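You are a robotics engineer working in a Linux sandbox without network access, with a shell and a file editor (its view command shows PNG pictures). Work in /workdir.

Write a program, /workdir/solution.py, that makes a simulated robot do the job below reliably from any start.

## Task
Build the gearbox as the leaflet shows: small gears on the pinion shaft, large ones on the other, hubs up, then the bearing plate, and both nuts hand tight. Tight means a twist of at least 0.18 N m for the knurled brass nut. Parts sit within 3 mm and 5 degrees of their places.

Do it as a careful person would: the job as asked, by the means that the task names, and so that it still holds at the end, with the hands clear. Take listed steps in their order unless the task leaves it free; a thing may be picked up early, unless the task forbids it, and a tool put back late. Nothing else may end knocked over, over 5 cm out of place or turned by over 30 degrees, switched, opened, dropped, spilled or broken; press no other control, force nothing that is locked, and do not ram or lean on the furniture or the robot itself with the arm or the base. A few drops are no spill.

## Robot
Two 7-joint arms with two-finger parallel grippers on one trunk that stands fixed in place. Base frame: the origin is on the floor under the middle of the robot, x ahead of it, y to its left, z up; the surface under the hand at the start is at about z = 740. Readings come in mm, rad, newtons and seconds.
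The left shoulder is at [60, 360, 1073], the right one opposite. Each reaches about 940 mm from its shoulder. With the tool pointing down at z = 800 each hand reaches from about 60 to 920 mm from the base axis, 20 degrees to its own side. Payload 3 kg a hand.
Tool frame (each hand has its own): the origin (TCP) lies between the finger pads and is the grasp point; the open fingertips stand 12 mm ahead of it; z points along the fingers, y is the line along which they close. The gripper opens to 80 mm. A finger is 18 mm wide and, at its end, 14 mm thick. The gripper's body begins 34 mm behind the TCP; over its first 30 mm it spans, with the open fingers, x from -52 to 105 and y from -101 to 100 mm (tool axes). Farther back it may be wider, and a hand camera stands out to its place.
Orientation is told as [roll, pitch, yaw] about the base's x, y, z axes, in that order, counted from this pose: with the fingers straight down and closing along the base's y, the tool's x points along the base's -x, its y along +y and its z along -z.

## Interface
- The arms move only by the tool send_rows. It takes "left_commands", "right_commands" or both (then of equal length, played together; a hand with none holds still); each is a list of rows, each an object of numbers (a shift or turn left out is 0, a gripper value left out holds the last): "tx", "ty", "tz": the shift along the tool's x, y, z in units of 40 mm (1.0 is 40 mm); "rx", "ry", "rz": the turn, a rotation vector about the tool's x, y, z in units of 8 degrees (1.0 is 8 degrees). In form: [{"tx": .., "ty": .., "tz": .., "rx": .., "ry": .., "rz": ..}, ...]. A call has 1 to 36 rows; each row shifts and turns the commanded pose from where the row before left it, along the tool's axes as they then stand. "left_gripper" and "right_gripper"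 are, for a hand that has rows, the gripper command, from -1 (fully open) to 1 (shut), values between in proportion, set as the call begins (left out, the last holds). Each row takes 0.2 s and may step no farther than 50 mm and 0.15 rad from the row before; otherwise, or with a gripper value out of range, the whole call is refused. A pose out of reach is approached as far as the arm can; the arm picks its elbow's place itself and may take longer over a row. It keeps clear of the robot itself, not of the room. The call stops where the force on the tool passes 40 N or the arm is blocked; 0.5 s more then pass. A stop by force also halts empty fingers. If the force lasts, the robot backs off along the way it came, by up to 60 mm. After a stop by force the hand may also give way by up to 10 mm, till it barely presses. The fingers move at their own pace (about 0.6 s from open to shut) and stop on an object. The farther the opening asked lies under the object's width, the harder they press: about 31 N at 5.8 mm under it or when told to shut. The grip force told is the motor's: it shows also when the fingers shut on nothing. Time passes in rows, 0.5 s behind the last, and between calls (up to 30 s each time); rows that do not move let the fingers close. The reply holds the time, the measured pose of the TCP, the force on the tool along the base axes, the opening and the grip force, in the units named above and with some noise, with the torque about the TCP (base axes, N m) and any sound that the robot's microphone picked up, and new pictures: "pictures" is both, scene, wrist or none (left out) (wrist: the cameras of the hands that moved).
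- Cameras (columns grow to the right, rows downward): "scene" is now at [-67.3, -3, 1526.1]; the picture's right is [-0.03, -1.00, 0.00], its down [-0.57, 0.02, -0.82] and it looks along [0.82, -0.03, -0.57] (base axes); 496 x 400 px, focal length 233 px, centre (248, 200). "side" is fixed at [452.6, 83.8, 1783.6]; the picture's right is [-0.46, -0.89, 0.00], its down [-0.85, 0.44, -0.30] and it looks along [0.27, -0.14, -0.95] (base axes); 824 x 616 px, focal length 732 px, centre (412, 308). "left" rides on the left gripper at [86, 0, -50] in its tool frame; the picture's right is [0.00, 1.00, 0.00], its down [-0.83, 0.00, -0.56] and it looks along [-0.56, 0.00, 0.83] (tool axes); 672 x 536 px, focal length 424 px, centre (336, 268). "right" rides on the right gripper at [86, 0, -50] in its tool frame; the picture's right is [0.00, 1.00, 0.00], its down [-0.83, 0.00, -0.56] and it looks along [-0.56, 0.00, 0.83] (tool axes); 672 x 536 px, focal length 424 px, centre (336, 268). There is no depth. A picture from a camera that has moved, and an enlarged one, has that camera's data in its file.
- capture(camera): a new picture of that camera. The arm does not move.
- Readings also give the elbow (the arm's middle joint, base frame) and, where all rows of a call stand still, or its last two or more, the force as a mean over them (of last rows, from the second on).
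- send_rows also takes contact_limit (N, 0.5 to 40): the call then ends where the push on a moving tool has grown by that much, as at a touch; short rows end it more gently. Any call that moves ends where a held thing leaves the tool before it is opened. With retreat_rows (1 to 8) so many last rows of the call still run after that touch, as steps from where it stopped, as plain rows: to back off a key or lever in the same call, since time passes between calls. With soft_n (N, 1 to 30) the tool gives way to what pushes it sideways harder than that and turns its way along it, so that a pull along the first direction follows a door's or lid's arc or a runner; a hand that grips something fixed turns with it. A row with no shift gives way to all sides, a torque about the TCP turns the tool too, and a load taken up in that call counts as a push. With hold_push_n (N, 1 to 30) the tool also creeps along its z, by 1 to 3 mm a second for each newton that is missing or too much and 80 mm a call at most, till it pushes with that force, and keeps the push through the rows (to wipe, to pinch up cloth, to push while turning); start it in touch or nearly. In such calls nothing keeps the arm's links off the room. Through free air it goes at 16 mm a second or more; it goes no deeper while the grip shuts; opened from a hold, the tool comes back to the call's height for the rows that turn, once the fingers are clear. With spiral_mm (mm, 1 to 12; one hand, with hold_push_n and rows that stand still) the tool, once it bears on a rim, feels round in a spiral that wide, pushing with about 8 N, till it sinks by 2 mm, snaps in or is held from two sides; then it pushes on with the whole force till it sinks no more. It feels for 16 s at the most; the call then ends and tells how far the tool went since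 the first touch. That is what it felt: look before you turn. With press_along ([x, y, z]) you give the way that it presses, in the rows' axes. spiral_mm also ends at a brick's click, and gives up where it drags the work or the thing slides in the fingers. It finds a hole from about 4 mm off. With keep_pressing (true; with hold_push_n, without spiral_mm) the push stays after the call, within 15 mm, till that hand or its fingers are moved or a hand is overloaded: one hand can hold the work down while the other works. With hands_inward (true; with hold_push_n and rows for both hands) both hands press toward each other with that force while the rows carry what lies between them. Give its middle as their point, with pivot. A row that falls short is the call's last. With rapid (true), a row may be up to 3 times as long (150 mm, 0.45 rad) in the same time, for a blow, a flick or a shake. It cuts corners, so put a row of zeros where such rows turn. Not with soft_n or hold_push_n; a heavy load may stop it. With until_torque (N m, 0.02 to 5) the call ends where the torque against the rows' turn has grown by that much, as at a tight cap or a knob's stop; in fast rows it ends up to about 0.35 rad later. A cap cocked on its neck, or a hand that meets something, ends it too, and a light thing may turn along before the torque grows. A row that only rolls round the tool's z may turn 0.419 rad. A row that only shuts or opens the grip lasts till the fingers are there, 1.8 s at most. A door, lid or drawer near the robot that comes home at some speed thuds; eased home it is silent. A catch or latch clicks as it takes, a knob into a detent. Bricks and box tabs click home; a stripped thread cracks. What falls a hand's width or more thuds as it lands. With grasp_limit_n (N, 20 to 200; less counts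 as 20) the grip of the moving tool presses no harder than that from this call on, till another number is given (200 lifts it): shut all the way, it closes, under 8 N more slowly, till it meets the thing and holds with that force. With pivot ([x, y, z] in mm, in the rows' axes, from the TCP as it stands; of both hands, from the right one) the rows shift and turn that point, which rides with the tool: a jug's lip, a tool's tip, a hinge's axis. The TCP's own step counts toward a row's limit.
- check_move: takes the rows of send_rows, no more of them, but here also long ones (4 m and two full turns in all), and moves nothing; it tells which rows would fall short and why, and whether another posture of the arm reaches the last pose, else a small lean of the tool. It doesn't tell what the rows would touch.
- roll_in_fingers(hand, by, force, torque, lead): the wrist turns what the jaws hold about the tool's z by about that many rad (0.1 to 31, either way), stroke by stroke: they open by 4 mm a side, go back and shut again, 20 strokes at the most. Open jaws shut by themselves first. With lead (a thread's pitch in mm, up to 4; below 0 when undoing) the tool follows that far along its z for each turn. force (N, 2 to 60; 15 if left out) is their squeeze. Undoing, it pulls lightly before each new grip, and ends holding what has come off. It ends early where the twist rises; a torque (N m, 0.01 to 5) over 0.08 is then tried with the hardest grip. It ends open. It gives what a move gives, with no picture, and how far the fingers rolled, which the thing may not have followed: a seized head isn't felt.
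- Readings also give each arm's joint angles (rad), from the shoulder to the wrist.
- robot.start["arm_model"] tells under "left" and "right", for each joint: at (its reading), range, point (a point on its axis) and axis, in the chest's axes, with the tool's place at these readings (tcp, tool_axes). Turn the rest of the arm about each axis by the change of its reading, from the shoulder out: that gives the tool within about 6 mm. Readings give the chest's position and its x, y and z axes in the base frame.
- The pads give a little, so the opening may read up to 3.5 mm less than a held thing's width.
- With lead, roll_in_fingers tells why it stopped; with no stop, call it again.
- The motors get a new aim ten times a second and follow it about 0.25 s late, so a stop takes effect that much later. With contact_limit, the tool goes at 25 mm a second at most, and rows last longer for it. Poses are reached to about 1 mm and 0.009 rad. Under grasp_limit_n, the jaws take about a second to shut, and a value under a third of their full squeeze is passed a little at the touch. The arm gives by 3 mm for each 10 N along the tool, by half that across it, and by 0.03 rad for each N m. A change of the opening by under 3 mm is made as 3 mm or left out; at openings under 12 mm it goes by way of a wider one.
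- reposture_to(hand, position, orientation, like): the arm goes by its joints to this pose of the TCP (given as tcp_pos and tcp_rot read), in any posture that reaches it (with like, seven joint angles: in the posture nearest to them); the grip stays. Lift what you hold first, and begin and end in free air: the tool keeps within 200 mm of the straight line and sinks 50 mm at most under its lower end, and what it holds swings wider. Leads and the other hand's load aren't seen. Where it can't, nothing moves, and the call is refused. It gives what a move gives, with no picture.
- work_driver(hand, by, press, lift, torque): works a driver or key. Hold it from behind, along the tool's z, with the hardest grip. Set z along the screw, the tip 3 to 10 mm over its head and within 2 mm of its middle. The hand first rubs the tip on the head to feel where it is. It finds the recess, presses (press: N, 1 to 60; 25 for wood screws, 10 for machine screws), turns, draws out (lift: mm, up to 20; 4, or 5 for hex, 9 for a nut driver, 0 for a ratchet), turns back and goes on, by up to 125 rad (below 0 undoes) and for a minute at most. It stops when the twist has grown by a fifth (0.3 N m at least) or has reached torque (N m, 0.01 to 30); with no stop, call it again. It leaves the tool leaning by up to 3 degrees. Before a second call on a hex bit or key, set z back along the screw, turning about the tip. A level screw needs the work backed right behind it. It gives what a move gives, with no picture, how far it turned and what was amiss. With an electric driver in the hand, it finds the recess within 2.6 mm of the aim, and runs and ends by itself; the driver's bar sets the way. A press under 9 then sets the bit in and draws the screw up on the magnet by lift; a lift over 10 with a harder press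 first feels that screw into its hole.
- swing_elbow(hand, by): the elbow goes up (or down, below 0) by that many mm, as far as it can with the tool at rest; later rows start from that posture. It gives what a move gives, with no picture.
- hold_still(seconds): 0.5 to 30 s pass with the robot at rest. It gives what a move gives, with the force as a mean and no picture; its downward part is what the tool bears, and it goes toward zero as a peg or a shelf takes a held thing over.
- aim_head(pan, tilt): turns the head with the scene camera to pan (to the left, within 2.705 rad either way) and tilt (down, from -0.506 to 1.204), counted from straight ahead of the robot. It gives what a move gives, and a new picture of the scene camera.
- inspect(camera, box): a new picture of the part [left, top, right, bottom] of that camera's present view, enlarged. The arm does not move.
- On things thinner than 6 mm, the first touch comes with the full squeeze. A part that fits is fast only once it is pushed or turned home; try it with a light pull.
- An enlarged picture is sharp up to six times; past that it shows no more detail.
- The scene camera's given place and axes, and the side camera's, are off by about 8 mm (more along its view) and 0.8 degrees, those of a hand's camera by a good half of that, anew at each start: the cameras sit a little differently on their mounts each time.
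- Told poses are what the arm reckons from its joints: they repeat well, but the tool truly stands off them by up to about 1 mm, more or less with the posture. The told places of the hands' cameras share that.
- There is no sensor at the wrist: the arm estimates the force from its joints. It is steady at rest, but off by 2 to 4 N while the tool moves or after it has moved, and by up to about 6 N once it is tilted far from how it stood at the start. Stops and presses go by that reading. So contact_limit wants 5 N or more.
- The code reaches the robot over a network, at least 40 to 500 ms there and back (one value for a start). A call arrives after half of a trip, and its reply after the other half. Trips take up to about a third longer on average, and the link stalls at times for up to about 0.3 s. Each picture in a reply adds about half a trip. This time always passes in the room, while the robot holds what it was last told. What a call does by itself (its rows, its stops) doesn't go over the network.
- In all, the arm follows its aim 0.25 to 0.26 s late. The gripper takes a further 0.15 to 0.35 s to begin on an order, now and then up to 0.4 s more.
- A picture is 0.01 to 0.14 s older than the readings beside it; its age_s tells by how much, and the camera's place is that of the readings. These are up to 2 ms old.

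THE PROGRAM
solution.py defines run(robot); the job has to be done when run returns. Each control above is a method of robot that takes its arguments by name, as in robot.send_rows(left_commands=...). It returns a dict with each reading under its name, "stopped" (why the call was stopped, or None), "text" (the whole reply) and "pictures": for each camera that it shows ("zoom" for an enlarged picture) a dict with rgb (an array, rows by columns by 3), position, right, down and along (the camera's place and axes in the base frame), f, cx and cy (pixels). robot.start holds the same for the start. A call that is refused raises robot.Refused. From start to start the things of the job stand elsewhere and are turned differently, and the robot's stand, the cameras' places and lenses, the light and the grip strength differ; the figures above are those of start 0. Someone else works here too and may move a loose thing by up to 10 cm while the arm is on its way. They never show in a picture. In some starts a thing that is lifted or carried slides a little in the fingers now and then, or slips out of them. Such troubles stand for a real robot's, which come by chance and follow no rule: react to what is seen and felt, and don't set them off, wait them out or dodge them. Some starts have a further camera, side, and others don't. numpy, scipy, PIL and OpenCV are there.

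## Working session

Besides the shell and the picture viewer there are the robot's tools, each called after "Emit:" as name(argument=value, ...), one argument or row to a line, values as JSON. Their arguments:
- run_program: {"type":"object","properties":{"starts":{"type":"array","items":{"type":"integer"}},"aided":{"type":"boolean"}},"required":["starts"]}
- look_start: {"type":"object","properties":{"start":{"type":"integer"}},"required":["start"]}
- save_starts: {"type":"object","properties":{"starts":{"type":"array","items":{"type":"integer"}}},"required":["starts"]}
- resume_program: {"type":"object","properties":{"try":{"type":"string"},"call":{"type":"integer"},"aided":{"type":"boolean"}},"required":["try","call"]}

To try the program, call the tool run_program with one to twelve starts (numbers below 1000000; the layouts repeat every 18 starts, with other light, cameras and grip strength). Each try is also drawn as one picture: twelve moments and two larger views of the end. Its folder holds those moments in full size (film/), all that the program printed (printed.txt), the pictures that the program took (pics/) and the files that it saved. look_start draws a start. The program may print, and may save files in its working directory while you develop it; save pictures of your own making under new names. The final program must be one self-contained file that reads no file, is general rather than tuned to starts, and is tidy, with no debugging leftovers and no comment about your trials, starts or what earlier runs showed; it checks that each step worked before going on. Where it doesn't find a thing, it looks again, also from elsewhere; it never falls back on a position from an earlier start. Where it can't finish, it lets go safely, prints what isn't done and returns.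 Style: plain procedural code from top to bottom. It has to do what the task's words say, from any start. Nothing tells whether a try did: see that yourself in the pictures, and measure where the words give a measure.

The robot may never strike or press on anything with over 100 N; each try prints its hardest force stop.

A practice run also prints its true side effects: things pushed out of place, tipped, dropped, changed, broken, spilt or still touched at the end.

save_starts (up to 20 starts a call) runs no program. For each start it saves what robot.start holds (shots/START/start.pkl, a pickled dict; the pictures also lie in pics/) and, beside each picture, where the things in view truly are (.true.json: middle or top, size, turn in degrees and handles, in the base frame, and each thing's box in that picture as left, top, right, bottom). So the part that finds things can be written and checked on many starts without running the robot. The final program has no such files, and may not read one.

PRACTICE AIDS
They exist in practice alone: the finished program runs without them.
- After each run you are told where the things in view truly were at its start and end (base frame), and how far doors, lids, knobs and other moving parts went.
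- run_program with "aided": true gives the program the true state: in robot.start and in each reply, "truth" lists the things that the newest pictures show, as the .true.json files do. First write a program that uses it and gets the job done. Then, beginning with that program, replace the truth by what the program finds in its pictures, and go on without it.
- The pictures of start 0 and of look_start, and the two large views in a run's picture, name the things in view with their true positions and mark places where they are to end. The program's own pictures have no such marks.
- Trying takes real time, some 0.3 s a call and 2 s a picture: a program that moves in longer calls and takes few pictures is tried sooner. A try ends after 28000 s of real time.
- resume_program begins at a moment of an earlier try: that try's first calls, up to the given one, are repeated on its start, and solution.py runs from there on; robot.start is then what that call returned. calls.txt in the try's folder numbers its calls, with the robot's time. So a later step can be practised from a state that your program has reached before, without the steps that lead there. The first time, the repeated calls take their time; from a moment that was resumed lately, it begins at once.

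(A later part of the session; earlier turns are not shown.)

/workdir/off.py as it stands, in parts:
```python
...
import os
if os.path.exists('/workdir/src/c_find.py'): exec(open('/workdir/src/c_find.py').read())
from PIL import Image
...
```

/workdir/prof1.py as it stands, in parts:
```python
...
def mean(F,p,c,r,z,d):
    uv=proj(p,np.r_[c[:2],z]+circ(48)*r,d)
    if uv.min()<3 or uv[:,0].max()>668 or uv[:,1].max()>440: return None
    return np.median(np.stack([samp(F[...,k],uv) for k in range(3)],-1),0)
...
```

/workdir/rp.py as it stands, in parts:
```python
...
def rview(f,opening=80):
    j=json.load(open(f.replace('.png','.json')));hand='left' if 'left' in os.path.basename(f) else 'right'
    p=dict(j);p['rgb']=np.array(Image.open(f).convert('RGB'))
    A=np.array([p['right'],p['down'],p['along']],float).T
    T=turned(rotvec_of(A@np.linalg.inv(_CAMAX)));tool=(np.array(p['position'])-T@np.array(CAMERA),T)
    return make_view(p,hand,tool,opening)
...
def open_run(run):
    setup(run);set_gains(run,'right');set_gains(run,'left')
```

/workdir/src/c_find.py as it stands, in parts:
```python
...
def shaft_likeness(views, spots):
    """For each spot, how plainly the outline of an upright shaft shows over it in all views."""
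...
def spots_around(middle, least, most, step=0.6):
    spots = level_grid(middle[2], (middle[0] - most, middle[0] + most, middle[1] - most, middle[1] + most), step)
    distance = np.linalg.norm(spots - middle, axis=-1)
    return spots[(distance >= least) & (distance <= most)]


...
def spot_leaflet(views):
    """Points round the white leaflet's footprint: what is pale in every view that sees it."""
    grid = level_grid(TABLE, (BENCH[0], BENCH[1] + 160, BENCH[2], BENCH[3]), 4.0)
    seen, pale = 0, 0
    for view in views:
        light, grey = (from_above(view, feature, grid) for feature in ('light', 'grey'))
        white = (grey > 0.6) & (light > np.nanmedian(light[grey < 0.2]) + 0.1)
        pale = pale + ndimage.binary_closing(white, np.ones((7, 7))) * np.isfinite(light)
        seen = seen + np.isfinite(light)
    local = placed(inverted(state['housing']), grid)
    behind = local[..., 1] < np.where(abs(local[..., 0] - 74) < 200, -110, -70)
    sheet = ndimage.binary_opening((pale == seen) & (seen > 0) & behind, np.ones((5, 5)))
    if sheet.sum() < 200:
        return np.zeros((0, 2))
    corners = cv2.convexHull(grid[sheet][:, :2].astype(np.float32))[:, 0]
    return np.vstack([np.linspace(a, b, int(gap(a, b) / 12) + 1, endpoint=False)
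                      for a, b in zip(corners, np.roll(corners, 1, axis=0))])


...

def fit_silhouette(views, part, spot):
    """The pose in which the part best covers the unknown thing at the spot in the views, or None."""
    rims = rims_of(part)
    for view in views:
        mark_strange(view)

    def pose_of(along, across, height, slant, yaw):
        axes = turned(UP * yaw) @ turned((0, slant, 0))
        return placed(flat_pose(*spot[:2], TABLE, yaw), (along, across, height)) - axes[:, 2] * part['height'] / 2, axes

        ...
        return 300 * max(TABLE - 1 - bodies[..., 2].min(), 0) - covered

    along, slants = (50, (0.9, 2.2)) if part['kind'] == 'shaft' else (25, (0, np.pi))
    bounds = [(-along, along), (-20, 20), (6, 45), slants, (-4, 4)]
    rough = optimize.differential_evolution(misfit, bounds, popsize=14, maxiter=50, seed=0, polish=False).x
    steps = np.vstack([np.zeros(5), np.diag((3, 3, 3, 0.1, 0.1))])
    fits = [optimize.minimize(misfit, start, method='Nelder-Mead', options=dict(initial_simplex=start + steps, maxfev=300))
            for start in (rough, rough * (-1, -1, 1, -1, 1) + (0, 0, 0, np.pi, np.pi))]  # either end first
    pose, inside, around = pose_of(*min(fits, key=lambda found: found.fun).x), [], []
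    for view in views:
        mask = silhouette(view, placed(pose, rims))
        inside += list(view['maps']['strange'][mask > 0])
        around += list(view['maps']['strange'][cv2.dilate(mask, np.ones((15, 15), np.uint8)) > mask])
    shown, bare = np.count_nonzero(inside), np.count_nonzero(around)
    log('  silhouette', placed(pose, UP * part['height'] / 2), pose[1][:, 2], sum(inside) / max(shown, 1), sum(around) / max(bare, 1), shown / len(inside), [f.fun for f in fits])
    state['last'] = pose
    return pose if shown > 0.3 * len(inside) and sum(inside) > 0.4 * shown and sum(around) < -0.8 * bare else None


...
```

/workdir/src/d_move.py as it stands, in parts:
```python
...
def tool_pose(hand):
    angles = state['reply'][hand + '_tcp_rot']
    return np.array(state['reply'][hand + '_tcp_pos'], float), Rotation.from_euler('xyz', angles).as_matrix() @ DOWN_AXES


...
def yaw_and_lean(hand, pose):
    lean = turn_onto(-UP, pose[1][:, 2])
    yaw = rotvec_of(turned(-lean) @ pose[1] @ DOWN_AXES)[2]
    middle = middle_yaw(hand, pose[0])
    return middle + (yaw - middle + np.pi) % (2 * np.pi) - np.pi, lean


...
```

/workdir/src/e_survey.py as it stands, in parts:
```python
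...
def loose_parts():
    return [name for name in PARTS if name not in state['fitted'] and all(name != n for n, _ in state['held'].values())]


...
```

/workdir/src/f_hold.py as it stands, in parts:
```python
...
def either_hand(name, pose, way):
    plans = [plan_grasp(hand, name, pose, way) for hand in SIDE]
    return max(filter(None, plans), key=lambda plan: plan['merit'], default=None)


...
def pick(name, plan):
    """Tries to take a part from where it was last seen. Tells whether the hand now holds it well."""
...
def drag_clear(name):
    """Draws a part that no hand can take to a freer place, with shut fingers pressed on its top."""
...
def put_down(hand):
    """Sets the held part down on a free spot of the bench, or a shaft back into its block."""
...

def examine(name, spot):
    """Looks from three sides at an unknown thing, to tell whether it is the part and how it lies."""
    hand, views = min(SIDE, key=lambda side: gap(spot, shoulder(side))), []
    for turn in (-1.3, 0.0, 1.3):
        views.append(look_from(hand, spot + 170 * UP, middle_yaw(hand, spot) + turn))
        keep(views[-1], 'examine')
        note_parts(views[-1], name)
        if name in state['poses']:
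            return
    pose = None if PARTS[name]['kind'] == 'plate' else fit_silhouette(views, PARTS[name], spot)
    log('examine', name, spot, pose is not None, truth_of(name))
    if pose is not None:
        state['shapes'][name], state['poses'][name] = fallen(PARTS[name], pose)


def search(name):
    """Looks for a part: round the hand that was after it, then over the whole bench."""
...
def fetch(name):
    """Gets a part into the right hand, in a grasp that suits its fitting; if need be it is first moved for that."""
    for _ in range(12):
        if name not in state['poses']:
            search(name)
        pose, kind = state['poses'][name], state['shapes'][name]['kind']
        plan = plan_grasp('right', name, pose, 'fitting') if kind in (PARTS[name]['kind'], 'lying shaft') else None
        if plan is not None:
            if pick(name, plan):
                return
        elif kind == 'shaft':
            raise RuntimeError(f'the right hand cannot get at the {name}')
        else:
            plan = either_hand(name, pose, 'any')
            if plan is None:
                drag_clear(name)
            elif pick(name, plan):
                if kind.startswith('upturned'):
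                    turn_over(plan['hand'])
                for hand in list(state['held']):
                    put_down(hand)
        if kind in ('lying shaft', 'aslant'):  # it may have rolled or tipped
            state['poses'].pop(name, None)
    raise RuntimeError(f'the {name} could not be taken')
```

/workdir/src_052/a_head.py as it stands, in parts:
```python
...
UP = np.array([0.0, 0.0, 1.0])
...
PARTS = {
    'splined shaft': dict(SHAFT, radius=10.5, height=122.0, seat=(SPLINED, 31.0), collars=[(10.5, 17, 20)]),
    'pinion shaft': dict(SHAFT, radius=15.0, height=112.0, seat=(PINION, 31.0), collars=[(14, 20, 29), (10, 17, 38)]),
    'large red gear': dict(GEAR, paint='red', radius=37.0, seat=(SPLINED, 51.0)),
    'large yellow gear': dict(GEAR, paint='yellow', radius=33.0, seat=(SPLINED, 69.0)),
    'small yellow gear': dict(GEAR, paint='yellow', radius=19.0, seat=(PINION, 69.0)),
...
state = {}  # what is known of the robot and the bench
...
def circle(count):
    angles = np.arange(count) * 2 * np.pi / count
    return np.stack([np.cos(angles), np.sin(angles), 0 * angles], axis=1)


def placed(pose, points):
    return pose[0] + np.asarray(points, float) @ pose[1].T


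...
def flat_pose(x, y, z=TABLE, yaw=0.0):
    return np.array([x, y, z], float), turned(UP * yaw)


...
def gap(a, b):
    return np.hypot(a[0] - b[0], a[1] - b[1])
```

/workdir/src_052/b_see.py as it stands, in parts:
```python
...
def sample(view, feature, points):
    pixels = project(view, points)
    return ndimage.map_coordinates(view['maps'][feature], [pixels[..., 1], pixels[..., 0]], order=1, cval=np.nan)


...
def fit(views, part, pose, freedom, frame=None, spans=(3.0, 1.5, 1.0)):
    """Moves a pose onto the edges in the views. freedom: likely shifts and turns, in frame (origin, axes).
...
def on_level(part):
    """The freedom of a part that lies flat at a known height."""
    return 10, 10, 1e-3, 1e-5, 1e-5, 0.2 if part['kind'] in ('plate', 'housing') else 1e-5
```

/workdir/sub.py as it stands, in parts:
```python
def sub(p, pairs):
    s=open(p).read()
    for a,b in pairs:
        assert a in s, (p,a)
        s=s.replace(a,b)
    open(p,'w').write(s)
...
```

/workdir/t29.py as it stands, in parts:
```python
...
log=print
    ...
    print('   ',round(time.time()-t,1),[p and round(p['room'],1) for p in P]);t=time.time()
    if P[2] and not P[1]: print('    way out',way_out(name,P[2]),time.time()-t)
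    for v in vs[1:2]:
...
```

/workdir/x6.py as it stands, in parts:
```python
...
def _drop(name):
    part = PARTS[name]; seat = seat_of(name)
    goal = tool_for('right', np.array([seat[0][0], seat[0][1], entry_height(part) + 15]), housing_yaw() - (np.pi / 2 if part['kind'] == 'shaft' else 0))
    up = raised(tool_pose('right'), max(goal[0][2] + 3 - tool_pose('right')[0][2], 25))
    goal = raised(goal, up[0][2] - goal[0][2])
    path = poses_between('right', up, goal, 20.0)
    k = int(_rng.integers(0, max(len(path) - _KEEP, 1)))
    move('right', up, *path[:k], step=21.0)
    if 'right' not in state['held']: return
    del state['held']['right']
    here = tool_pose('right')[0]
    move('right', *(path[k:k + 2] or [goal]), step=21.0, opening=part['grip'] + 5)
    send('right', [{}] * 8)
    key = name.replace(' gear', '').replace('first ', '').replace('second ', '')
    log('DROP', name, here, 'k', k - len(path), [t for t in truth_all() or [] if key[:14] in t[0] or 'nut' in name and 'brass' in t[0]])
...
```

```bash
cd /workdir && python - <<'E'
exec(open('sub.py').read())
sub('src/c_find.py',[
("""    pose, inside, around = pose_of(*min(fits, key=lambda found: found.fun).x), [], []
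""","""    best = min(fits, key=lambda found: found.fun * (1 + grooves(views, part, pose_of(*found.x))))
    pose, inside, around = pose_of(*best.x), [], []
"""),
("[f.fun for f in fits])","[(f.fun, grooves(views, part, pose_of(*f.x))) for f in fits])"),
("def fit_silhouette(",'''def grooves(views, part, pose):
    """How much the brightness varies round a shaft's top, where splines tell it from the foot."""
    ring = placed(pose, circle(48) * 7.5 + (part['height'] - 11) * UP)
    return np.mean([np.nan_to_num(abs(np.diff(sample(view, 'light', ring), 2))) for view in views])


def fit_silhouette('''),
])
sub('src/f_hold.py',[
("def examine(name",'''def make_room(name):
    """Moves aside a loose neighbour that alone keeps the hands from a part. Tells whether there was one."""
    poses = state['poses']
    for other in loose_parts():
        if other != name and other in poses and PARTS[other]['kind'] != 'shaft' and gap(poses[other][0], poses[name][0]) < 110:
            pose = poses.pop(other)
            helps = either_hand(name, poses[name], 'any') is not None
            poses[other] = pose
            plan = either_hand(other, pose, 'any') if helps else None
            if plan is not None:
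                log('make room', name, other)
                if pick(other, plan):
                    put_down(plan['hand'])
                return True
    return False


def examine(name'''),
("""            if plan is None:
                drag_clear(name)
""","""            if plan is None:
                if not make_room(name):
                    drag_clear(name)
"""),
])
sub('t29.py',[("    if P[2] and not P[1]: print(","    pick=lambda *a:False\n    if not P[1]: print('    room',make_room(name))\n    if P[2] and not P[1]: print(")])
sub('x6.py',[("max(goal[0][2] + 3 - tool_pose('right')[0][2], 25))","max(goal[0][2] + 3 - tool_pose('right')[0][2], 60))"),("_rng.integers(0,","_rng.integers(1,"),("- _KEEP, 1)","- _KEEP, 2)")])
E
python t29.py | sed 's/np.float64//g; s/array//g; s/np.float32//g' | grep -v == | sed -E 's/(\.[0-9]{3})[0-9]+/\1/g'; sh mk.sh x6.py
```

```text
  silhouette [ 869.56 -206.5   750.01] [ 0.94  0.35 -0.05] 0.492 -0.998 0.991 [((-7441.138), (0.059)), ((-7788.475), (0.197))]
    2.1 [None, None, (13.4)]
    room False
    way out None 0.215
  silhouette [ 804.6  -242.8   749.71] [ 0.07  1.   -0.05] 0.611 -0.988 0.939 [((-12394.271), (0.251)), ((-11898.371), (0.088))]
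    1.4 [None, (7.4), (10.1)]
  silhouette [ 726.18 -257.85  749.99] [-1.   -0.01  0.  ] 0.611 -0.994 1.0 [((-11330.596), (0.033)), ((-11428.483), (0.294))]
    1.7 [None, None, (10.5)]
make room splined shaft large green gear
    room True
    way out [-17.22 -41.57   0.  ] 2.348
  silhouette [ 775.52 -331.29  762.28] [-0.93 -0.22 -0.28] 0.704 -0.963 0.690 [((-9326.769), (0.054)), ((-6639.621), (0.026))]
    1.7 [None, (6.8), (18.7)]
  silhouette [ 783.18 -268.35  752.22] [-0.16  0.98 -0.09] 0.689 -0.978 0.919 [((-12730.760), (0.019)), ((-9789.0), (0.085))]
    1.5 [None, None, (8.5)]
    room False
    way out None 0.954
  silhouette [ 842.46 -247.92  766.32] [ 0.23 -0.9   0.36] 0.624 -0.972 0.538 [((-6776.193), (0.094)), ((-5887.423), (0.135))]
    1.8 [None, None, (16.6)]
    room False
    way out [-45.   0.   0.] 1.440
```

Emit:
run_program(
  starts=[3,6,9,10],
  aided=true,
)

```text
start 3: the program ran to its end; ended at 403 s after 233 calls; force stops 0; side effects: none; picture: runs/055_start3/film.png
truly, at the start (base frame, mm): pinion shaft middle [848.0, -287.0, 804.0], turned -105.0 degrees; splined shaft middle [830.0, -354.0, 809.0], turned -105.0 degrees; large red marked gear middle [617.0, -287.0, 749.0], turned -60.0 degrees; large yellow marked gear middle [728.0, 180.0, 749.0], turned -128.0 degrees; small yellow marked gear middle [622.0, -428.0, 749.0], turned 104.0 degrees; large green marked gear middle [728.0, -263.0, 749.0], turned -121.0 degrees; small green marked gear middle [594.0, 200.0, 749.0], turned 121.0 degrees; large blue marked gear middle [698.0, -392.0, 749.0], turned 177.0 degrees; small blue marked gear middle [624.0, 312.0, 749.0], turned 120.0 degrees; bearing plate middle [589.0, -43.0, 746.0], turned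 -80.0 degrees; knurled brass nut middle [625.0, 102.0, 747.0], turned -19.0 degrees; knurled brass nut middle [706.0, 267.0, 747.0], turned 18.0 degrees
truly, at the end (base frame, mm): pinion shaft middle [908.0, -199.0, 752.0], turned 26.0 degrees; splined shaft middle [760.0, -94.0, 832.0], turned -102.0 degrees; large red marked gear middle [617.0, -287.0, 749.0], turned -60.0 degrees; large yellow marked gear middle [728.0, 180.0, 749.0], turned -128.0 degrees; small yellow marked gear middle [622.0, -428.0, 749.0], turned 104.0 degrees; large green marked gear middle [728.0, -263.0, 749.0], turned -121.0 degrees; small green marked gear middle [594.0, 200.0, 749.0], turned 121.0 degrees; large blue marked gear middle [698.0, -392.0, 749.0], turned 177.0 degrees; small blue marked gear middle [624.0, 312.0, 749.0], turned 120.0 degrees; bearing plate middle [589.0, -43.0, 746.0], turned -80.0 degrees; knurled brass nut middle [625.0, 102.0, 747.0], turned -19.0 degrees; knurled brass nut middle [706.0, 267.0, 747.0], turned 18.0 degrees; shaft block middle [839.0, -320.0, 752.0], turned -105.0 degrees
Stopped, as the pinion shaft could not be taken. Not fitted: pinion shaft, large red gear, large yellow gear, small yellow gear, large green gear, small green gear, large blue gear, small blue gear, bearing plate, first nut, second nut

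start 6: the program ran to its end; ended at 303 s after 186 calls; force stops 0; side effects: none; picture: runs/055_start6/film.png
truly, at the start (base frame, mm): pinion shaft middle [848.0, -262.0, 804.0], turned -88.0 degrees; splined shaft middle [851.0, -332.0, 809.0], turned -88.0 degrees; large red marked gear middle [610.0, -239.0, 749.0], turned -86.0 degrees; large yellow marked gear middle [740.0, 202.0, 749.0], turned -95.0 degrees; small yellow marked gear middle [710.0, -437.0, 749.0], turned 88.0 degrees; large green marked gear middle [715.0, -208.0, 749.0], turned -137.0 degrees; small green marked gear middle [653.0, 92.0, 749.0], turned 99.0 degrees; large blue marked gear middle [729.0, -348.0, 749.0], turned -137.0 degrees; small blue marked gear middle [592.0, 286.0, 749.0], turned 168.0 degrees; bearing plate middle [581.0, -60.0, 746.0], turned -74.0 degrees; knurled brass nut middle [672.0, 162.0, 747.0], turned 16.0 degrees; knurled brass nut middle [842.0, 118.0, 747.0], turned 8.0 degrees; shaft block middle [849.0, -297.0, 752.0], turned -88.0 degrees
truly, at the end (base frame, mm): pinion shaft middle [848.0, -262.0, 804.0], turned -88.0 degrees; splined shaft middle [803.0, -202.0, 801.0], turned -88.0 degrees; large red marked gear middle [610.0, -239.0, 749.0], turned -86.0 degrees; large yellow marked gear middle [740.0, 202.0, 749.0], turned -95.0 degrees; small yellow marked gear middle [710.0, -437.0, 749.0], turned 88.0 degrees; large green marked gear middle [715.0, -208.0, 749.0], turned -137.0 degrees; small green marked gear middle [653.0, 92.0, 749.0], turned 99.0 degrees; large blue marked gear middle [729.0, -348.0, 749.0], turned -137.0 degrees; small blue marked gear middle [592.0, 286.0, 749.0], turned 168.0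 degrees; bearing plate middle [581.0, -60.0, 746.0], turned -74.0 degrees; knurled brass nut middle [672.0, 162.0, 747.0], turned 16.0 degrees; knurled brass nut middle [842.0, 118.0, 747.0], turned 8.0 degrees
Stopped, as the splined shaft could not be taken. Not fitted: splined shaft, pinion shaft, large red gear, large yellow gear, small yellow gear, large green gear, small green gear, large blue gear, small blue gear, bearing plate, first nut, second nut

start 9: the program ran to its end; ended at 374 s after 154 calls; force stops 0; side effects: none; picture: runs/055_start9/film.png
truly, at the start (base frame, mm): pinion shaft middle [842.0, -288.0, 804.0], turned -88.0 degrees; splined shaft middle [845.0, -358.0, 809.0], turned -88.0 degrees; large red marked gear middle [609.0, -250.0, 749.0], turned -81.0 degrees; large yellow marked gear middle [690.0, 167.0, 749.0], turned -79.0 degrees; small yellow marked gear middle [635.0, -360.0, 749.0], turned 101.0 degrees; large green marked gear middle [737.0, -238.0, 749.0], turned -157.0 degrees; small green marked gear middle [573.0, 165.0, 749.0], turned 125.0 degrees; large blue marked gear middle [746.0, -359.0, 749.0], turned -163.0 degrees; small blue marked gear middle [641.0, 259.0, 749.0], turned 159.0 degrees; bearing plate middle [591.0, -54.0, 746.0], turned -78.0 degrees; knurled brass nut middle [596.0, 73.0, 747.0], turned -28.0 degrees; knurled brass nut middle [831.0, 201.0, 747.0], turned -6.0 degrees
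truly, at the end (base frame, mm): pinion shaft middle [842.0, -289.0, 804.0], turned -88.0 degrees; splined shaft middle [857.0, -163.0, 749.0], turned 106.0 degrees; large red marked gear middle [609.0, -250.0, 749.0], turned -81.0 degrees; large yellow marked gear middle [690.0, 167.0, 749.0], turned -79.0 degrees; small yellow marked gear middle [635.0, -360.0, 749.0], turned 101.0 degrees; large green marked gear middle [737.0, -238.0, 749.0], turned -157.0 degrees; small green marked gear middle [573.0, 165.0, 749.0], turned 125.0 degrees; large blue marked gear middle [746.0, -359.0, 749.0], turned -163.0 degrees; small blue marked gear middle [641.0, 259.0, 749.0], turned 159.0 degrees; bearing plate middle [591.0, -54.0, 746.0], turned -78.0 degrees; knurled brass nut middle [596.0, 73.0, 747.0], turned -28.0 degrees; knurled brass nut middle [831.0, 201.0, 747.0], turned -6.0 degrees; shaft block middle [844.0, -324.0, 752.0], turned -88.0 degrees
Stopped, as the splined shaft could not be taken. Not fitted: splined shaft, pinion shaft, large red gear, large yellow gear, small yellow gear, large green gear, small green gear, large blue gear, small blue gear, bearing plate, first nut, second nut

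start 10: the program ran to its end; ended at 252 s after 140 calls; force stops 0; side effects: none; picture: runs/055_start10/film.png
truly, at the start (base frame, mm): pinion shaft middle [836.0, -325.0, 804.0], turned -89.0 degrees; splined shaft middle [838.0, -395.0, 809.0], turned -89.0 degrees; large red marked gear middle [608.0, -238.0, 749.0], turned -37.0 degrees; large yellow marked gear middle [728.0, 193.0, 749.0], turned -105.0 degrees; small yellow marked gear middle [579.0, -403.0, 749.0], turned 89.0 degrees; large green marked gear middle [773.0, -217.0, 749.0], turned -156.0 degrees; small green marked gear middle [627.0, 219.0, 749.0], turned 133.0 degrees; large blue marked gear middle [705.0, -372.0, 749.0], turned -160.0 degrees; small blue marked gear middle [652.0, 300.0, 749.0], turned 164.0 degrees; bearing plate middle [649.0, -64.0, 746.0], turned -93.0 degrees; knurled brass nut middle [554.0, -9.0, 747.0], turned 10.0 degrees; knurled brass nut middle [870.0, 242.0, 747.0], turned 36.0 degrees
truly, at the end (base frame, mm): pinion shaft middle [760.0, -46.0, 827.0], turned -86.0 degrees; splined shaft middle [760.0, -94.0, 832.0], turned 80.0 degrees; large red marked gear middle [608.0, -238.0, 749.0], turned -37.0 degrees; large yellow marked gear middle [728.0, 193.0, 749.0], turned -105.0 degrees; small yellow marked gear middle [579.0, -403.0, 749.0], turned 89.0 degrees; large green marked gear middle [773.0, -217.0, 749.0], turned -156.0 degrees; small green marked gear middle [627.0, 219.0, 749.0], turned 133.0 degrees; large blue marked gear middle [705.0, -372.0, 749.0], turned -160.0 degrees; small blue marked gear middle [652.0, 300.0, 749.0], turned 164.0 degrees; bearing plate middle [649.0, -64.0, 746.0], turned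 -93.0 degrees; knurled brass nut middle [554.0, -9.0, 747.0], turned 10.0 degrees; knurled brass nut middle [870.0, 242.0, 747.0], turned 36.0 degrees; shaft block middle [837.0, -360.0, 752.0], turned -89.0 degrees
Stopped, as the test is over. Not fitted: large red gear, large yellow gear, small yellow gear, large green gear, small green gear, large blue gear, small blue gear, bearing plate, first nut, second nut
```

```bash
cd /workdir && for d in runs/055*; do echo == $d; sed -n '/DROP/,$p' $d/log.txt | grep -v "silhouette\|sight" | cut -c1-190 | head -40; done
```

```text
== runs/055_start10
92 #51 DROP splined shaft [823.0 -338.0 946.7] k -13 ((splined shaft (743.0 -327.0 751.0) 94))
102 #57 search splined shaft right ((813.4 -299.6 950) 0.031 -0.300) False ([740.1 -327.9 750.0])
112 #63 examine splined shaft [740.1 -327.9 750.0] True (((743.0 -327.0 751.0) -86.0 94))
112 #63 come down right splined shaft [754.6 -326.4 754.0] (0.058 [0.000 -0.000 0.000]) room 14.39 (33.0 25)
128 #69   hold splined shaft [25.1 0.065 13.63] (TRUE (([12.63 -0.059 1.78] 94)))
128 #69 put down splined shaft [710.0 -300.0 740.0] 0.058
130 #71   hold splined shaft [25.1 0.065 13.63] (TRUE (([11.80 0.489 2.77] 94)))
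144 #80 search splined shaft right ((735.0 -298.6 950) 0.057 -0.300) False ([724.1 -298.7 750.0])
155 #86 examine splined shaft [724.1 -298.7 750.0] True (((723.0 -299.0 749.0) -86.0 92))
155 #86 come down right splined shaft [685.6 -301.1 756.9] (3.21 [0.031 -0.449 0.000]) room 11.89 (33.0 25)
168 #92   hold splined shaft [13.57 0.021 26.8] (TRUE (([30.0 0.746 23.7] 92)))
179 #95   hold splined shaft [86.0 0.190 49.3] (TRUE (([31.0 0.648 24.0] 0)))
182 #97 inserted splined shaft True 771.5 seat 771.0 entry 788.0 (-4.00 1.20 1.50) (TRUE (([30.9 -0.113 24.2] 0)))
191 #102   top 0.300
191 #102 come down right pinion shaft [835.9 -324.2 843.0] (0.031 [0.000 -0.000 0.000]) room 30.0 (33.0 0)
204 #110   hold pinion shaft [-0.264 0.321 95.2] (TRUE (([-0.604 -0.337 38.8] 0)))
207 #112    SOUND heard: thud
210 #114 DROP pinion shaft [821.4 -267.3 937.3] k -12 ((pinion shaft (812.0 -232.0 796.0) 0))
220 #120 search pinion shaft right ((811.0 -230.8 950) 0.021 -0.300) True ()
220 #120 come down right pinion shaft [812.1 -231.4 843.0] (-0.045 [0.000 -0.000 0.000]) room 24.9 (33.0 0)
233 #128   hold pinion shaft [-0.070 -0.214 95.1] (TRUE (([0.708 0.073 47.1] 0)))
238 #130   hold pinion shaft [-0.070 -0.214 95.1] (TRUE (([0.607 -0.203 46.9] 0)))
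241 #132 inserted pinion shaft True 779.1 seat 771.0 entry 788.0 (-1.000 0.700 -1.50) (TRUE (([-0.095 0.194 47.2] 0)))
248 #137   top 0.500
248 #138 FAILED the test is over ((pinion shaft (760.0 -46.0 827.0) 0) (splined shaft (760.0 -94.0 832.0) 0) (large red mark (608.0 -238.0 749.0) 0) (large yellow m (728.0 193.0 749.0) 0) (s
== runs/055_start3
85 #51 DROP splined shaft [804.5 -261.6 948.7] k -9 ((splined shaft (797.0 -236.0 801.0) 0))
94 #57 search splined shaft right ((794.6 -224.5 950) -0.002 -0.300) True ()
94 #57 come down right splined shaft [797.7 -236.3 853.0] (-0.048 [0.000 -0.000 0.000]) room 18.01 (33.0 0)
106 #65   hold splined shaft [0.029 0.234 104.4] (TRUE (([0.304 0.188 51.2] 0)))
110 #67   hold splined shaft [0.029 0.234 104.4] (TRUE (([0.400 0.604 51.0] 0)))
113 #69 inserted splined shaft True 779.1 seat 771.0 entry 788.0 (-0.900 -0.200 1.80) (TRUE (([0.900 0.206 51.5] 0)))
120 #74   top 0.800
120 #74 come down right pinion shaft [847.9 -286.9 843.0] (-0.022 [0.000 -0.000 0.000]) room 30.0 (33.0 0)
132 #82   hold pinion shaft [-1.22 -0.000 94.8] (TRUE (([-0.771 0.315 38.8] 0)))
136 #84    SOUND heard: thud
139 #86 DROP pinion shaft [820.2 -213.8 939.1] k -9 ((pinion shaft (908.0 -199.0 752.0) 95))
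147 #92 search pinion shaft right ((806.3 -176.5 950) -0.014 -0.300) False ([910.0 -206.5 750.0])
158 #98 examine pinion shaft [910.0 -206.5 750.0] True (((908.0 -199.0 752.0) 26.0 95))
158 #98 drag pinion shaft None
172 #104 search pinion shaft right ((822.8 -222.4 950) 2.26 -0.300) False ([908.6 -201.9 750.0])
180 #110 examine pinion shaft [908.6 -201.9 750.0] True (((908.0 -199.0 752.0) 26.0 95))
180 #110 drag pinion shaft None
192 #116 search pinion shaft right ((839.8 -215.5 950) 0.974 -0.300) False ([909.9 -207.1 750.0])
200 #122 examine pinion shaft [909.9 -207.1 750.0] True (((908.0 -199.0 752.0) 26.0 95))
200 #122 drag pinion shaft None
213 #128 search pinion shaft right ((841.2 -219.6 950) 0.965 -0.300) False ([909.7 -205.1 750.0])
224 #134 examine pinion shaft [909.7 -205.1 750.0] True (((908.0 -199.0 752.0) 26.0 95))
224 #134 drag pinion shaft None
238 #140 search pinion shaft right ((822.2 -221.1 950) 2.26 -0.300) False ([908.6 -201.6 750.0])
246 #146 examine pinion shaft [908.6 -201.6 750.0] True (((908.0 -199.0 752.0) 26.0 95))
246 #146 drag pinion shaft None
260 #152 search pinion shaft right ((840.0 -214.1 950) 0.971 -0.300) False ([909.4 -207.2 750.0])
269 #158 examine pinion shaft [909.4 -207.2 750.0] True (((908.0 -199.0 752.0) 26.0 95))
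269 #158 drag pinion shaft None
282 #164 search pinion shaft right ((840.2 -220.1 950) 0.963 -0.300) False ([909.1 -206.0 750.0])
291 #170 examine pinion shaft [909.1 -206.0 750.0] True (((908.0 -199.0 752.0) 26.0 95))
291 #170 drag pinion shaft None
304 #176 search pinion shaft right ((840.1 -218.0 950) 0.965 -0.300) False ([909.4 -207.3 750.0])
312 #182 examine pinion shaft [909.4 -207.3 750.0] True (((908.0 -199.0 752.0) 26.0 95))
312 #182 drag pinion shaft None
324 #188 search pinion shaft right ((839.3 -220.2 950) 0.963 -0.300) False ([909.0 -206.4 750.0])
332 #194 examine pinion shaft [909.0 -206.4 750.0] True (((908.0 -199.0 752.0) 26.0 95))
332 #194 drag pinion shaft None
344 #200 search pinion shaft right ((838.7 -218.7 950) 0.962 -0.300) False ([909.6 -205.4 750.0])
353 #206 examine pinion shaft [909.6 -205.4 750.0] True (((908.0 -199.0 752.0) 26.0 95))
== runs/055_start6
85 #51 DROP splined shaft [808.2 -223.0 948.7] k -7 ((splined shaft (803.0 -202.0 801.0) 0))
94 #57 search splined shaft right ((794.0 -186.3 950) 0.011 -0.300) True ([864.3 -206.3 750.0])
94 #57 come down right splined shaft [796.7 -217.2 853.0] (-0.023 [0.000 -0.000 0.000]) room 14.13 (33.0 0)
102 #62   touch [797.2 -216.9 874.2] (0.800 0.300 -0.300)
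103 #63 come down right splined shaft [796.7 -217.2 853.0] (-1.32 [0.000 -0.000 0.000]) room 10.22 (33.0 0)
106 #65   again 70 None
118 #72 search splined shaft right ((796.8 -216.7 950) -1.32 -0.300) True ()
118 #72 come down right splined shaft [796.8 -217.1 853.0] (1.28 [0.000 -0.000 0.000]) room 10.00 (33.0 0)
129 #78   width 0.000
134 #82 search splined shaft right ((796.9 -217.2 950) 1.28 -0.300) False ()
144 #88 search splined shaft right ((796.9 -217.2 950) 0.800 -0.300) True ([855.3 -158.3 750.0])
144 #88 come down right splined shaft [796.9 -217.1 853.0] (1.28 [0.000 -0.000 0.000]) room 10.06 (33.0 0)
156 #94   width 0.000
160 #98 search splined shaft right ((797.0 -217.8 950) 1.28 -0.300) False ()
169 #104 search splined shaft right ((797.0 -217.8 950) 0.800 -0.300) True ()
169 #104 come down right splined shaft [796.5 -217.0 853.0] (1.28 [0.000 -0.000 0.000]) room 9.99 (33.0 0)
174 #106   again 70 None
177 #109 search splined shaft right ((796.0 -217.1 950) 1.28 -0.300) False ()
186 #115 search splined shaft right ((796.0 -217.1 950) 0.800 -0.300) True ()
186 #115 come down right splined shaft [796.6 -217.2 853.0] (-1.32 [0.000 -0.000 0.000]) room 10.25 (33.0 0)
190 #117   again 70 None
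201 #124 search splined shaft right ((796.9 -217.5 950) -1.32 -0.300) True ()
201 #124 come down right splined shaft [796.5 -217.0 853.0] (1.28 [0.000 -0.000 0.000]) room 10.03 (33.0 0)
209 #128   again 40 False
212 #131 search splined shaft right ((796.3 -217.1 950) 1.28 -0.300) False ()
221 #137 search splined shaft right ((796.3 -217.1 950) 0.800 -0.300) True ()
221 #137 come down right splined shaft [796.3 -217.0 853.0] (-1.32 [0.000 -0.000 0.000]) room 10.22 (33.0 0)
225 #139   again 70 None
238 #146 search splined shaft right ((795.7 -218.3 950) -1.32 -0.300) True ()
238 #146 come down right splined shaft [796.3 -217.1 853.0] (-1.32 [0.000 -0.000 0.000]) room 10.32 (33.0 0)
241 #148   again 70 None
254 #155 search splined shaft right ((795.7 -217.6 950) -1.32 -0.300) True ()
254 #155 come down right splined shaft [796.4 -217.1 853.0] (-1.32 [0.000 -0.000 0.000]) room 10.36 (33.0 0)
258 #157   again 70 None
269 #164 search splined shaft right ((796.4 -216.5 950) -1.32 -0.300) True ()
269 #164 come down right splined shaft [796.5 -216.9 853.0] (1.28 [0.000 -0.000 0.000]) room 10.07 (33.0 0)
281 #170   width 0.000
286 #174 search splined shaft right ((796.4 -217.5 950) 1.28 -0.300) False ()
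295 #180 search splined shaft right ((796.4 -217.5 950) 0.800 -0.300) True ()
295 #180 come down right splined shaft [796.1 -217.2 853.0] (-1.32 [0.000 -0.000 0.000]) room 10.41 (33.0 0)
== runs/055_start9
91 #51 DROP splined shaft [809.2 -244.6 947.9] k -8 ((splined shaft (857.0 -163.0 749.0) 92))
102 #57 search splined shaft right ((797.0 -206.9 950) -0.007 -0.300) False ([855.9 -163.5 750.0])
115 #63 examine splined shaft [855.9 -163.5 750.0] True (((857.0 -163.0 749.0) 106.0 92))
115 #63 drag splined shaft None
121 #65 search splined shaft right ((826.9 -170.3 950) 2.33 -0.300) False ([854.8 -163.8 750.0])
138 #71 examine splined shaft [854.8 -163.8 750.0] True (((857.0 -163.0 749.0) 106.0 92))
138 #71 drag splined shaft None
144 #73 search splined shaft right ((826.8 -170.6 950) 2.33 -0.300) False ([855.5 -163.6 750.0])
161 #79 examine splined shaft [855.5 -163.6 750.0] True (((857.0 -163.0 749.0) 106.0 92))
161 #79 drag splined shaft None
166 #81 search splined shaft right ((827.0 -170.2 950) 2.33 -0.300) False ([855.7 -163.7 750.0])
184 #87 examine splined shaft [855.7 -163.7 750.0] True (((857.0 -163.0 749.0) 106.0 92))
184 #87 drag splined shaft None
189 #89 search splined shaft right ((827.2 -170.7 950) 2.33 -0.300) False ([854.8 -163.4 750.0])
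206 #95 examine splined shaft [854.8 -163.4 750.0] True (((857.0 -163.0 749.0) 106.0 92))
206 #95 drag splined shaft None
212 #97 search splined shaft right ((826.6 -170.6 950) 2.33 -0.300) False ([855.5 -163.4 750.0])
229 #103 examine splined shaft [855.5 -163.4 750.0] True (((857.0 -163.0 749.0) 106.0 92))
229 #103 drag splined shaft None
235 #105 search splined shaft right ((827.1 -170.2 950) 2.33 -0.300) False ([855.6 -163.5 750.0])
252 #111 examine splined shaft [855.6 -163.5 750.0] True (((857.0 -163.0 749.0) 106.0 92))
252 #111 drag splined shaft None
258 #113 search splined shaft right ((826.5 -170.2 950) 2.33 -0.300) False ([855.9 -163.6 750.0])
275 #119 examine splined shaft [855.9 -163.6 750.0] True (((857.0 -163.0 749.0) 106.0 92))
275 #119 drag splined shaft None
281 #121 search splined shaft right ((827.0 -170.3 950) 2.33 -0.300) False ([855.3 -163.7 750.0])
298 #127 examine splined shaft [855.3 -163.7 750.0] True (((857.0 -163.0 749.0) 106.0 92))
298 #127 drag splined shaft None
304 #129 search splined shaft right ((826.1 -170.2 950) 2.33 -0.300) False ([856.6 -163.5 750.0])
320 #135 examine splined shaft [856.6 -163.5 750.0] True (((857.0 -163.0 749.0) 106.0 92))
320 #135 drag splined shaft None
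326 #137 search splined shaft right ((825.7 -171.1 950) 2.27 -0.300) False ([855.7 -163.3 750.0])
344 #143 examine splined shaft [855.7 -163.3 750.0] True (((857.0 -163.0 749.0) 106.0 92))
344 #143 drag splined shaft None
350 #145 search splined shaft right ((826.9 -170.2 950) 2.33 -0.300) False ([856.6 -163.4 750.0])
366 #151 examine splined shaft [856.6 -163.4 750.0] True (((857.0 -163.0 749.0) 106.0 92))
366 #151 drag splined shaft None
366 #152 FAILED the splined shaft could not be taken ((pinion shaft (842.0 -289.0 804.0) 0) (splined shaft (857.0 -163.0 749.0) 92) (large red mark (609.0 -250.0 749.0) 0) (large yellow m (6
```

```bash
cd /workdir && head -20 x5.py; grep -n "open(" x*.py | head; ls runs/055_start6 | head -20; grep -n "DROP" runs/055*/log.txt | cut -c1-80
```

```text
def begin(robot, pk=None):
    state.update(robot=robot, reply=robot.start, aim={}, held={}, poses={}, shapes=dict(PARTS), fitted=[], leaflet=[], touches=[], sockets={},
                 mount={hand: np.zeros(6) for hand in SIDE}, gains={hand: np.ones(3) for hand in SIDE}, housing=flat_pose(760,-94,740,np.pi/2), working='right')
def run(robot):
    begin(robot)
    p = np.array((760, -1.7, 893.0))
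    def nut(): return [t[1] for t in truth_now('brass') if t[0][1] > -20]
    def twist(way, limit, n=12, rate=0.5, grip=200, opening=0):
        set_opening('right', 40)
        move('right', (p, tool_axes(0.9 if way > 0 else 0.0)))
        send('right', [{}], opening, grasp_limit_n=grip)
        f = state['reply']['right_finger_force']
        y0 = yaw_and_lean('right', tool_pose('right'))[0]
        r = send('right', [dict(rz=rate * way)] * n, **(dict(until_torque=limit) if limit else {}))
        state['aim']['right'] = None
        y1 = yaw_and_lean('right', tool_pose('right'))[0]
        set_opening('right', 40)
        print(way, limit, f, bool(r['stopped']), 'turned', round(np.degrees(y0 - y1), 1), nut())
    for grip in (20, 25, 30, 35, 200):
calls.txt
film
film.png
joints.txt
log.txt
pics
printed.txt
solution.py
v0082_search.pkl
v0098_search.pkl
v0109_search.pkl
v0131_search.pkl
v0174_search.pkl
runs/055_start10/log.txt:6:92 #51 DROP splined shaft [823.0 -338.0 946.7] k -13 
runs/055_start10/log.txt:25:210 #114 DROP pinion shaft [821.4 -267.3 937.3] k -1
runs/055_start3/log.txt:7:85 #51 DROP splined shaft [804.5 -261.6 948.7] k -9 ((
runs/055_start3/log.txt:17:139 #86 DROP pinion shaft [820.2 -213.8 939.1] k -9 (
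runs/055_start6/log.txt:7:85 #51 DROP splined shaft [808.2 -223.0 948.7] k -7 ((
runs/055_start9/log.txt:7:91 #51 DROP splined shaft [809.2 -244.6 947.9] k -8 ((
```

```bash
cd /workdir && cat > t30.py <<'E'
exec(open('/workdir/rp.py').read())
exec(open('/workdir/src/d_move.py').read())
np.set_printoptions(precision=2,suppress=True)
state.update(poses={},leaflet=[],touches=[],held={},fitted=[])
for run,n0,T in (('053_start5',51,(824,-261)),('055_start6',51,(803,-202)),('055_start3',51,(797,-236)),('053_start4',51,None),('055_start9',51,None),('055_start10',51,None),('055_start6',20,(851,-332)),('055_start3',20,(830,-354))):
    run='runs/'+run;open_run(run)
    fs=[f for f in sorted(glob.glob(run+'/pics/*_right.png')) if int(os.path.basename(f)[:3])>n0][:12]
    vs=[rview(f) for f in fs]
    ys=[yaw_and_lean('right',v['tool'])[0] for v in vs]
    i=[k for k in range(len(vs)-1) if abs(ys[k]-0.55)<.03 and abs(ys[k+1]+.35)<.03][0]
    sides=vs[i:i+2]
    m=re.search(r'pinion shaft: \[(.*?)\]',open(run+'/log.txt').read());pin=np.array(m[1].split(),float)
    t=time.time()
    spots=spots_around(pin,20,170,1.0);L=shaft_likeness(sides,spots)
    print(run,T,round(time.time()-t,1))
    for k in range(3):
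        s=spots[L.argmax()];part=PARTS['splined shaft']
        pose,agree=fit(sides,part,flat_pose(*s),on_level(part),spans=(1.2,1.0))
        print('   ',s[:2],L.max().round(3),round(agree,2),[round(fit([v],part,pose,[1e-3]*6,spans=(1.0,))[1],2) for v in sides],[shaft_likeness([v],s[None]).round(2) for v in sides])
        L[np.linalg.norm(spots-s,axis=1)<10]=0
E
python t30.py | sed 's/np.float64//g; s/array//g; s/np.float32//g'
```

```text
runs/053_start5 (824, -261) 0.8
    [ 824.2 -261.1] 0.238 0.56 [(0.65), (0.48)] [([0.3], dtype=float32), ([0.18], dtype=float32)]
    [ 819.2 -272.1] 0.182 0.38 [(0.5), (0.23)] [([0.26], dtype=float32), ([0.12], dtype=float32)]
    [ 882.2 -272.1] 0.176 0.53 [(0.77), (0.2)] [([0.29], dtype=float32), ([0.09], dtype=float32)]
runs/055_start6 (803, -202) 0.7
    [ 803.2 -201.9] 0.26 0.82 [(0.8), (0.8)] [([0.25], dtype=float32), ([0.27], dtype=float32)]
    [ 796.2 -216.9] 0.223 0.56 [(0.58), (0.45)] [([0.26], dtype=float32), ([0.19], dtype=float32)]
    [ 712.2 -301.9] 0.193 0.29 [(0.22), (0.38)] [([0.14], dtype=float32), ([0.25], dtype=float32)]
runs/055_start3 (797, -236) 0.7
    [ 797.1 -236.7] 0.293 0.93 [(0.95), (0.92)] [([0.29], dtype=float32), ([0.3], dtype=float32)]
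    [ 782.1 -236.7] 0.177 0.58 [(0.55), (0.1)] [([0.15], dtype=float32), ([0.2], dtype=float32)]
    [ 792.1 -249.7] 0.156 0.45 [(0.4), (0.5)] [([0.27], dtype=float32), ([0.07], dtype=float32)]
runs/053_start4 None 0.8
    [ 722.5 -274.8] 0.193 0.31 [(0.3), (0.17)] [([0.2], dtype=float32), ([0.18], dtype=float32)]
    [ 714.5 -264.8] 0.164 0.24 [(0.23), (0.19)] [([0.16], dtype=float32), ([0.16], dtype=float32)]
    [ 722.5 -286.8] 0.16 0.26 [(0.18), (0.32)] [([0.16], dtype=float32), ([0.16], dtype=float32)]
runs/055_start9 None 0.8
    [ 725.  -314.4] 0.219 0.33 [(0.32), (0.38)] [([0.19], dtype=float32), ([0.25], dtype=float32)]
    [ 725.  -324.4] 0.183 0.23 [(0.22), (0.27)] [([0.14], dtype=float32), ([0.23], dtype=float32)]
    [ 726.  -303.4] 0.177 0.3 [(0.25), (0.28)] [([0.2], dtype=float32), ([0.16], dtype=float32)]
runs/055_start10 None 0.7
    [ 745.9 -302.2] 0.156 0.31 [(0.3), (0.25)] [([0.19], dtype=float32), ([0.12], dtype=float32)]
    [ 742.9 -312.2] 0.154 0.42 [(0.22), (0.27)] [([0.15], dtype=float32), ([0.16], dtype=float32)]
    [ 753.9 -310.2] 0.152 0.31 [(0.32), (0.3)] [([0.11], dtype=float32), ([0.2], dtype=float32)]
runs/055_start6 (851, -332) 0.7
    [ 850.2 -332.9] 0.26 0.69 [(0.78), (0.68)] [([0.23], dtype=float32), ([0.29], dtype=float32)]
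    [ 712.2 -301.9] 0.178 0.29 [(0.19), (0.37)] [([0.14], dtype=float32), ([0.22], dtype=float32)]
    [ 711.2 -290.9] 0.176 0.28 [(0.21), (0.28)] [([0.17], dtype=float32), ([0.19], dtype=float32)]
runs/055_start3 (830, -354) 0.7
    [ 830.1 -354.7] 0.254 0.63 [(0.62), (0.67)] [([0.23], dtype=float32), ([0.28], dtype=float32)]
    [ 819.1 -343.7] 0.179 0.4 [(0.35), (0.4)] [([0.15], dtype=float32), ([0.22], dtype=float32)]
    [ 892.1 -300.7] 0.168 0.32 [(0.27), (0.33)] [([0.18], dtype=float32), ([0.16], dtype=float32)]
```

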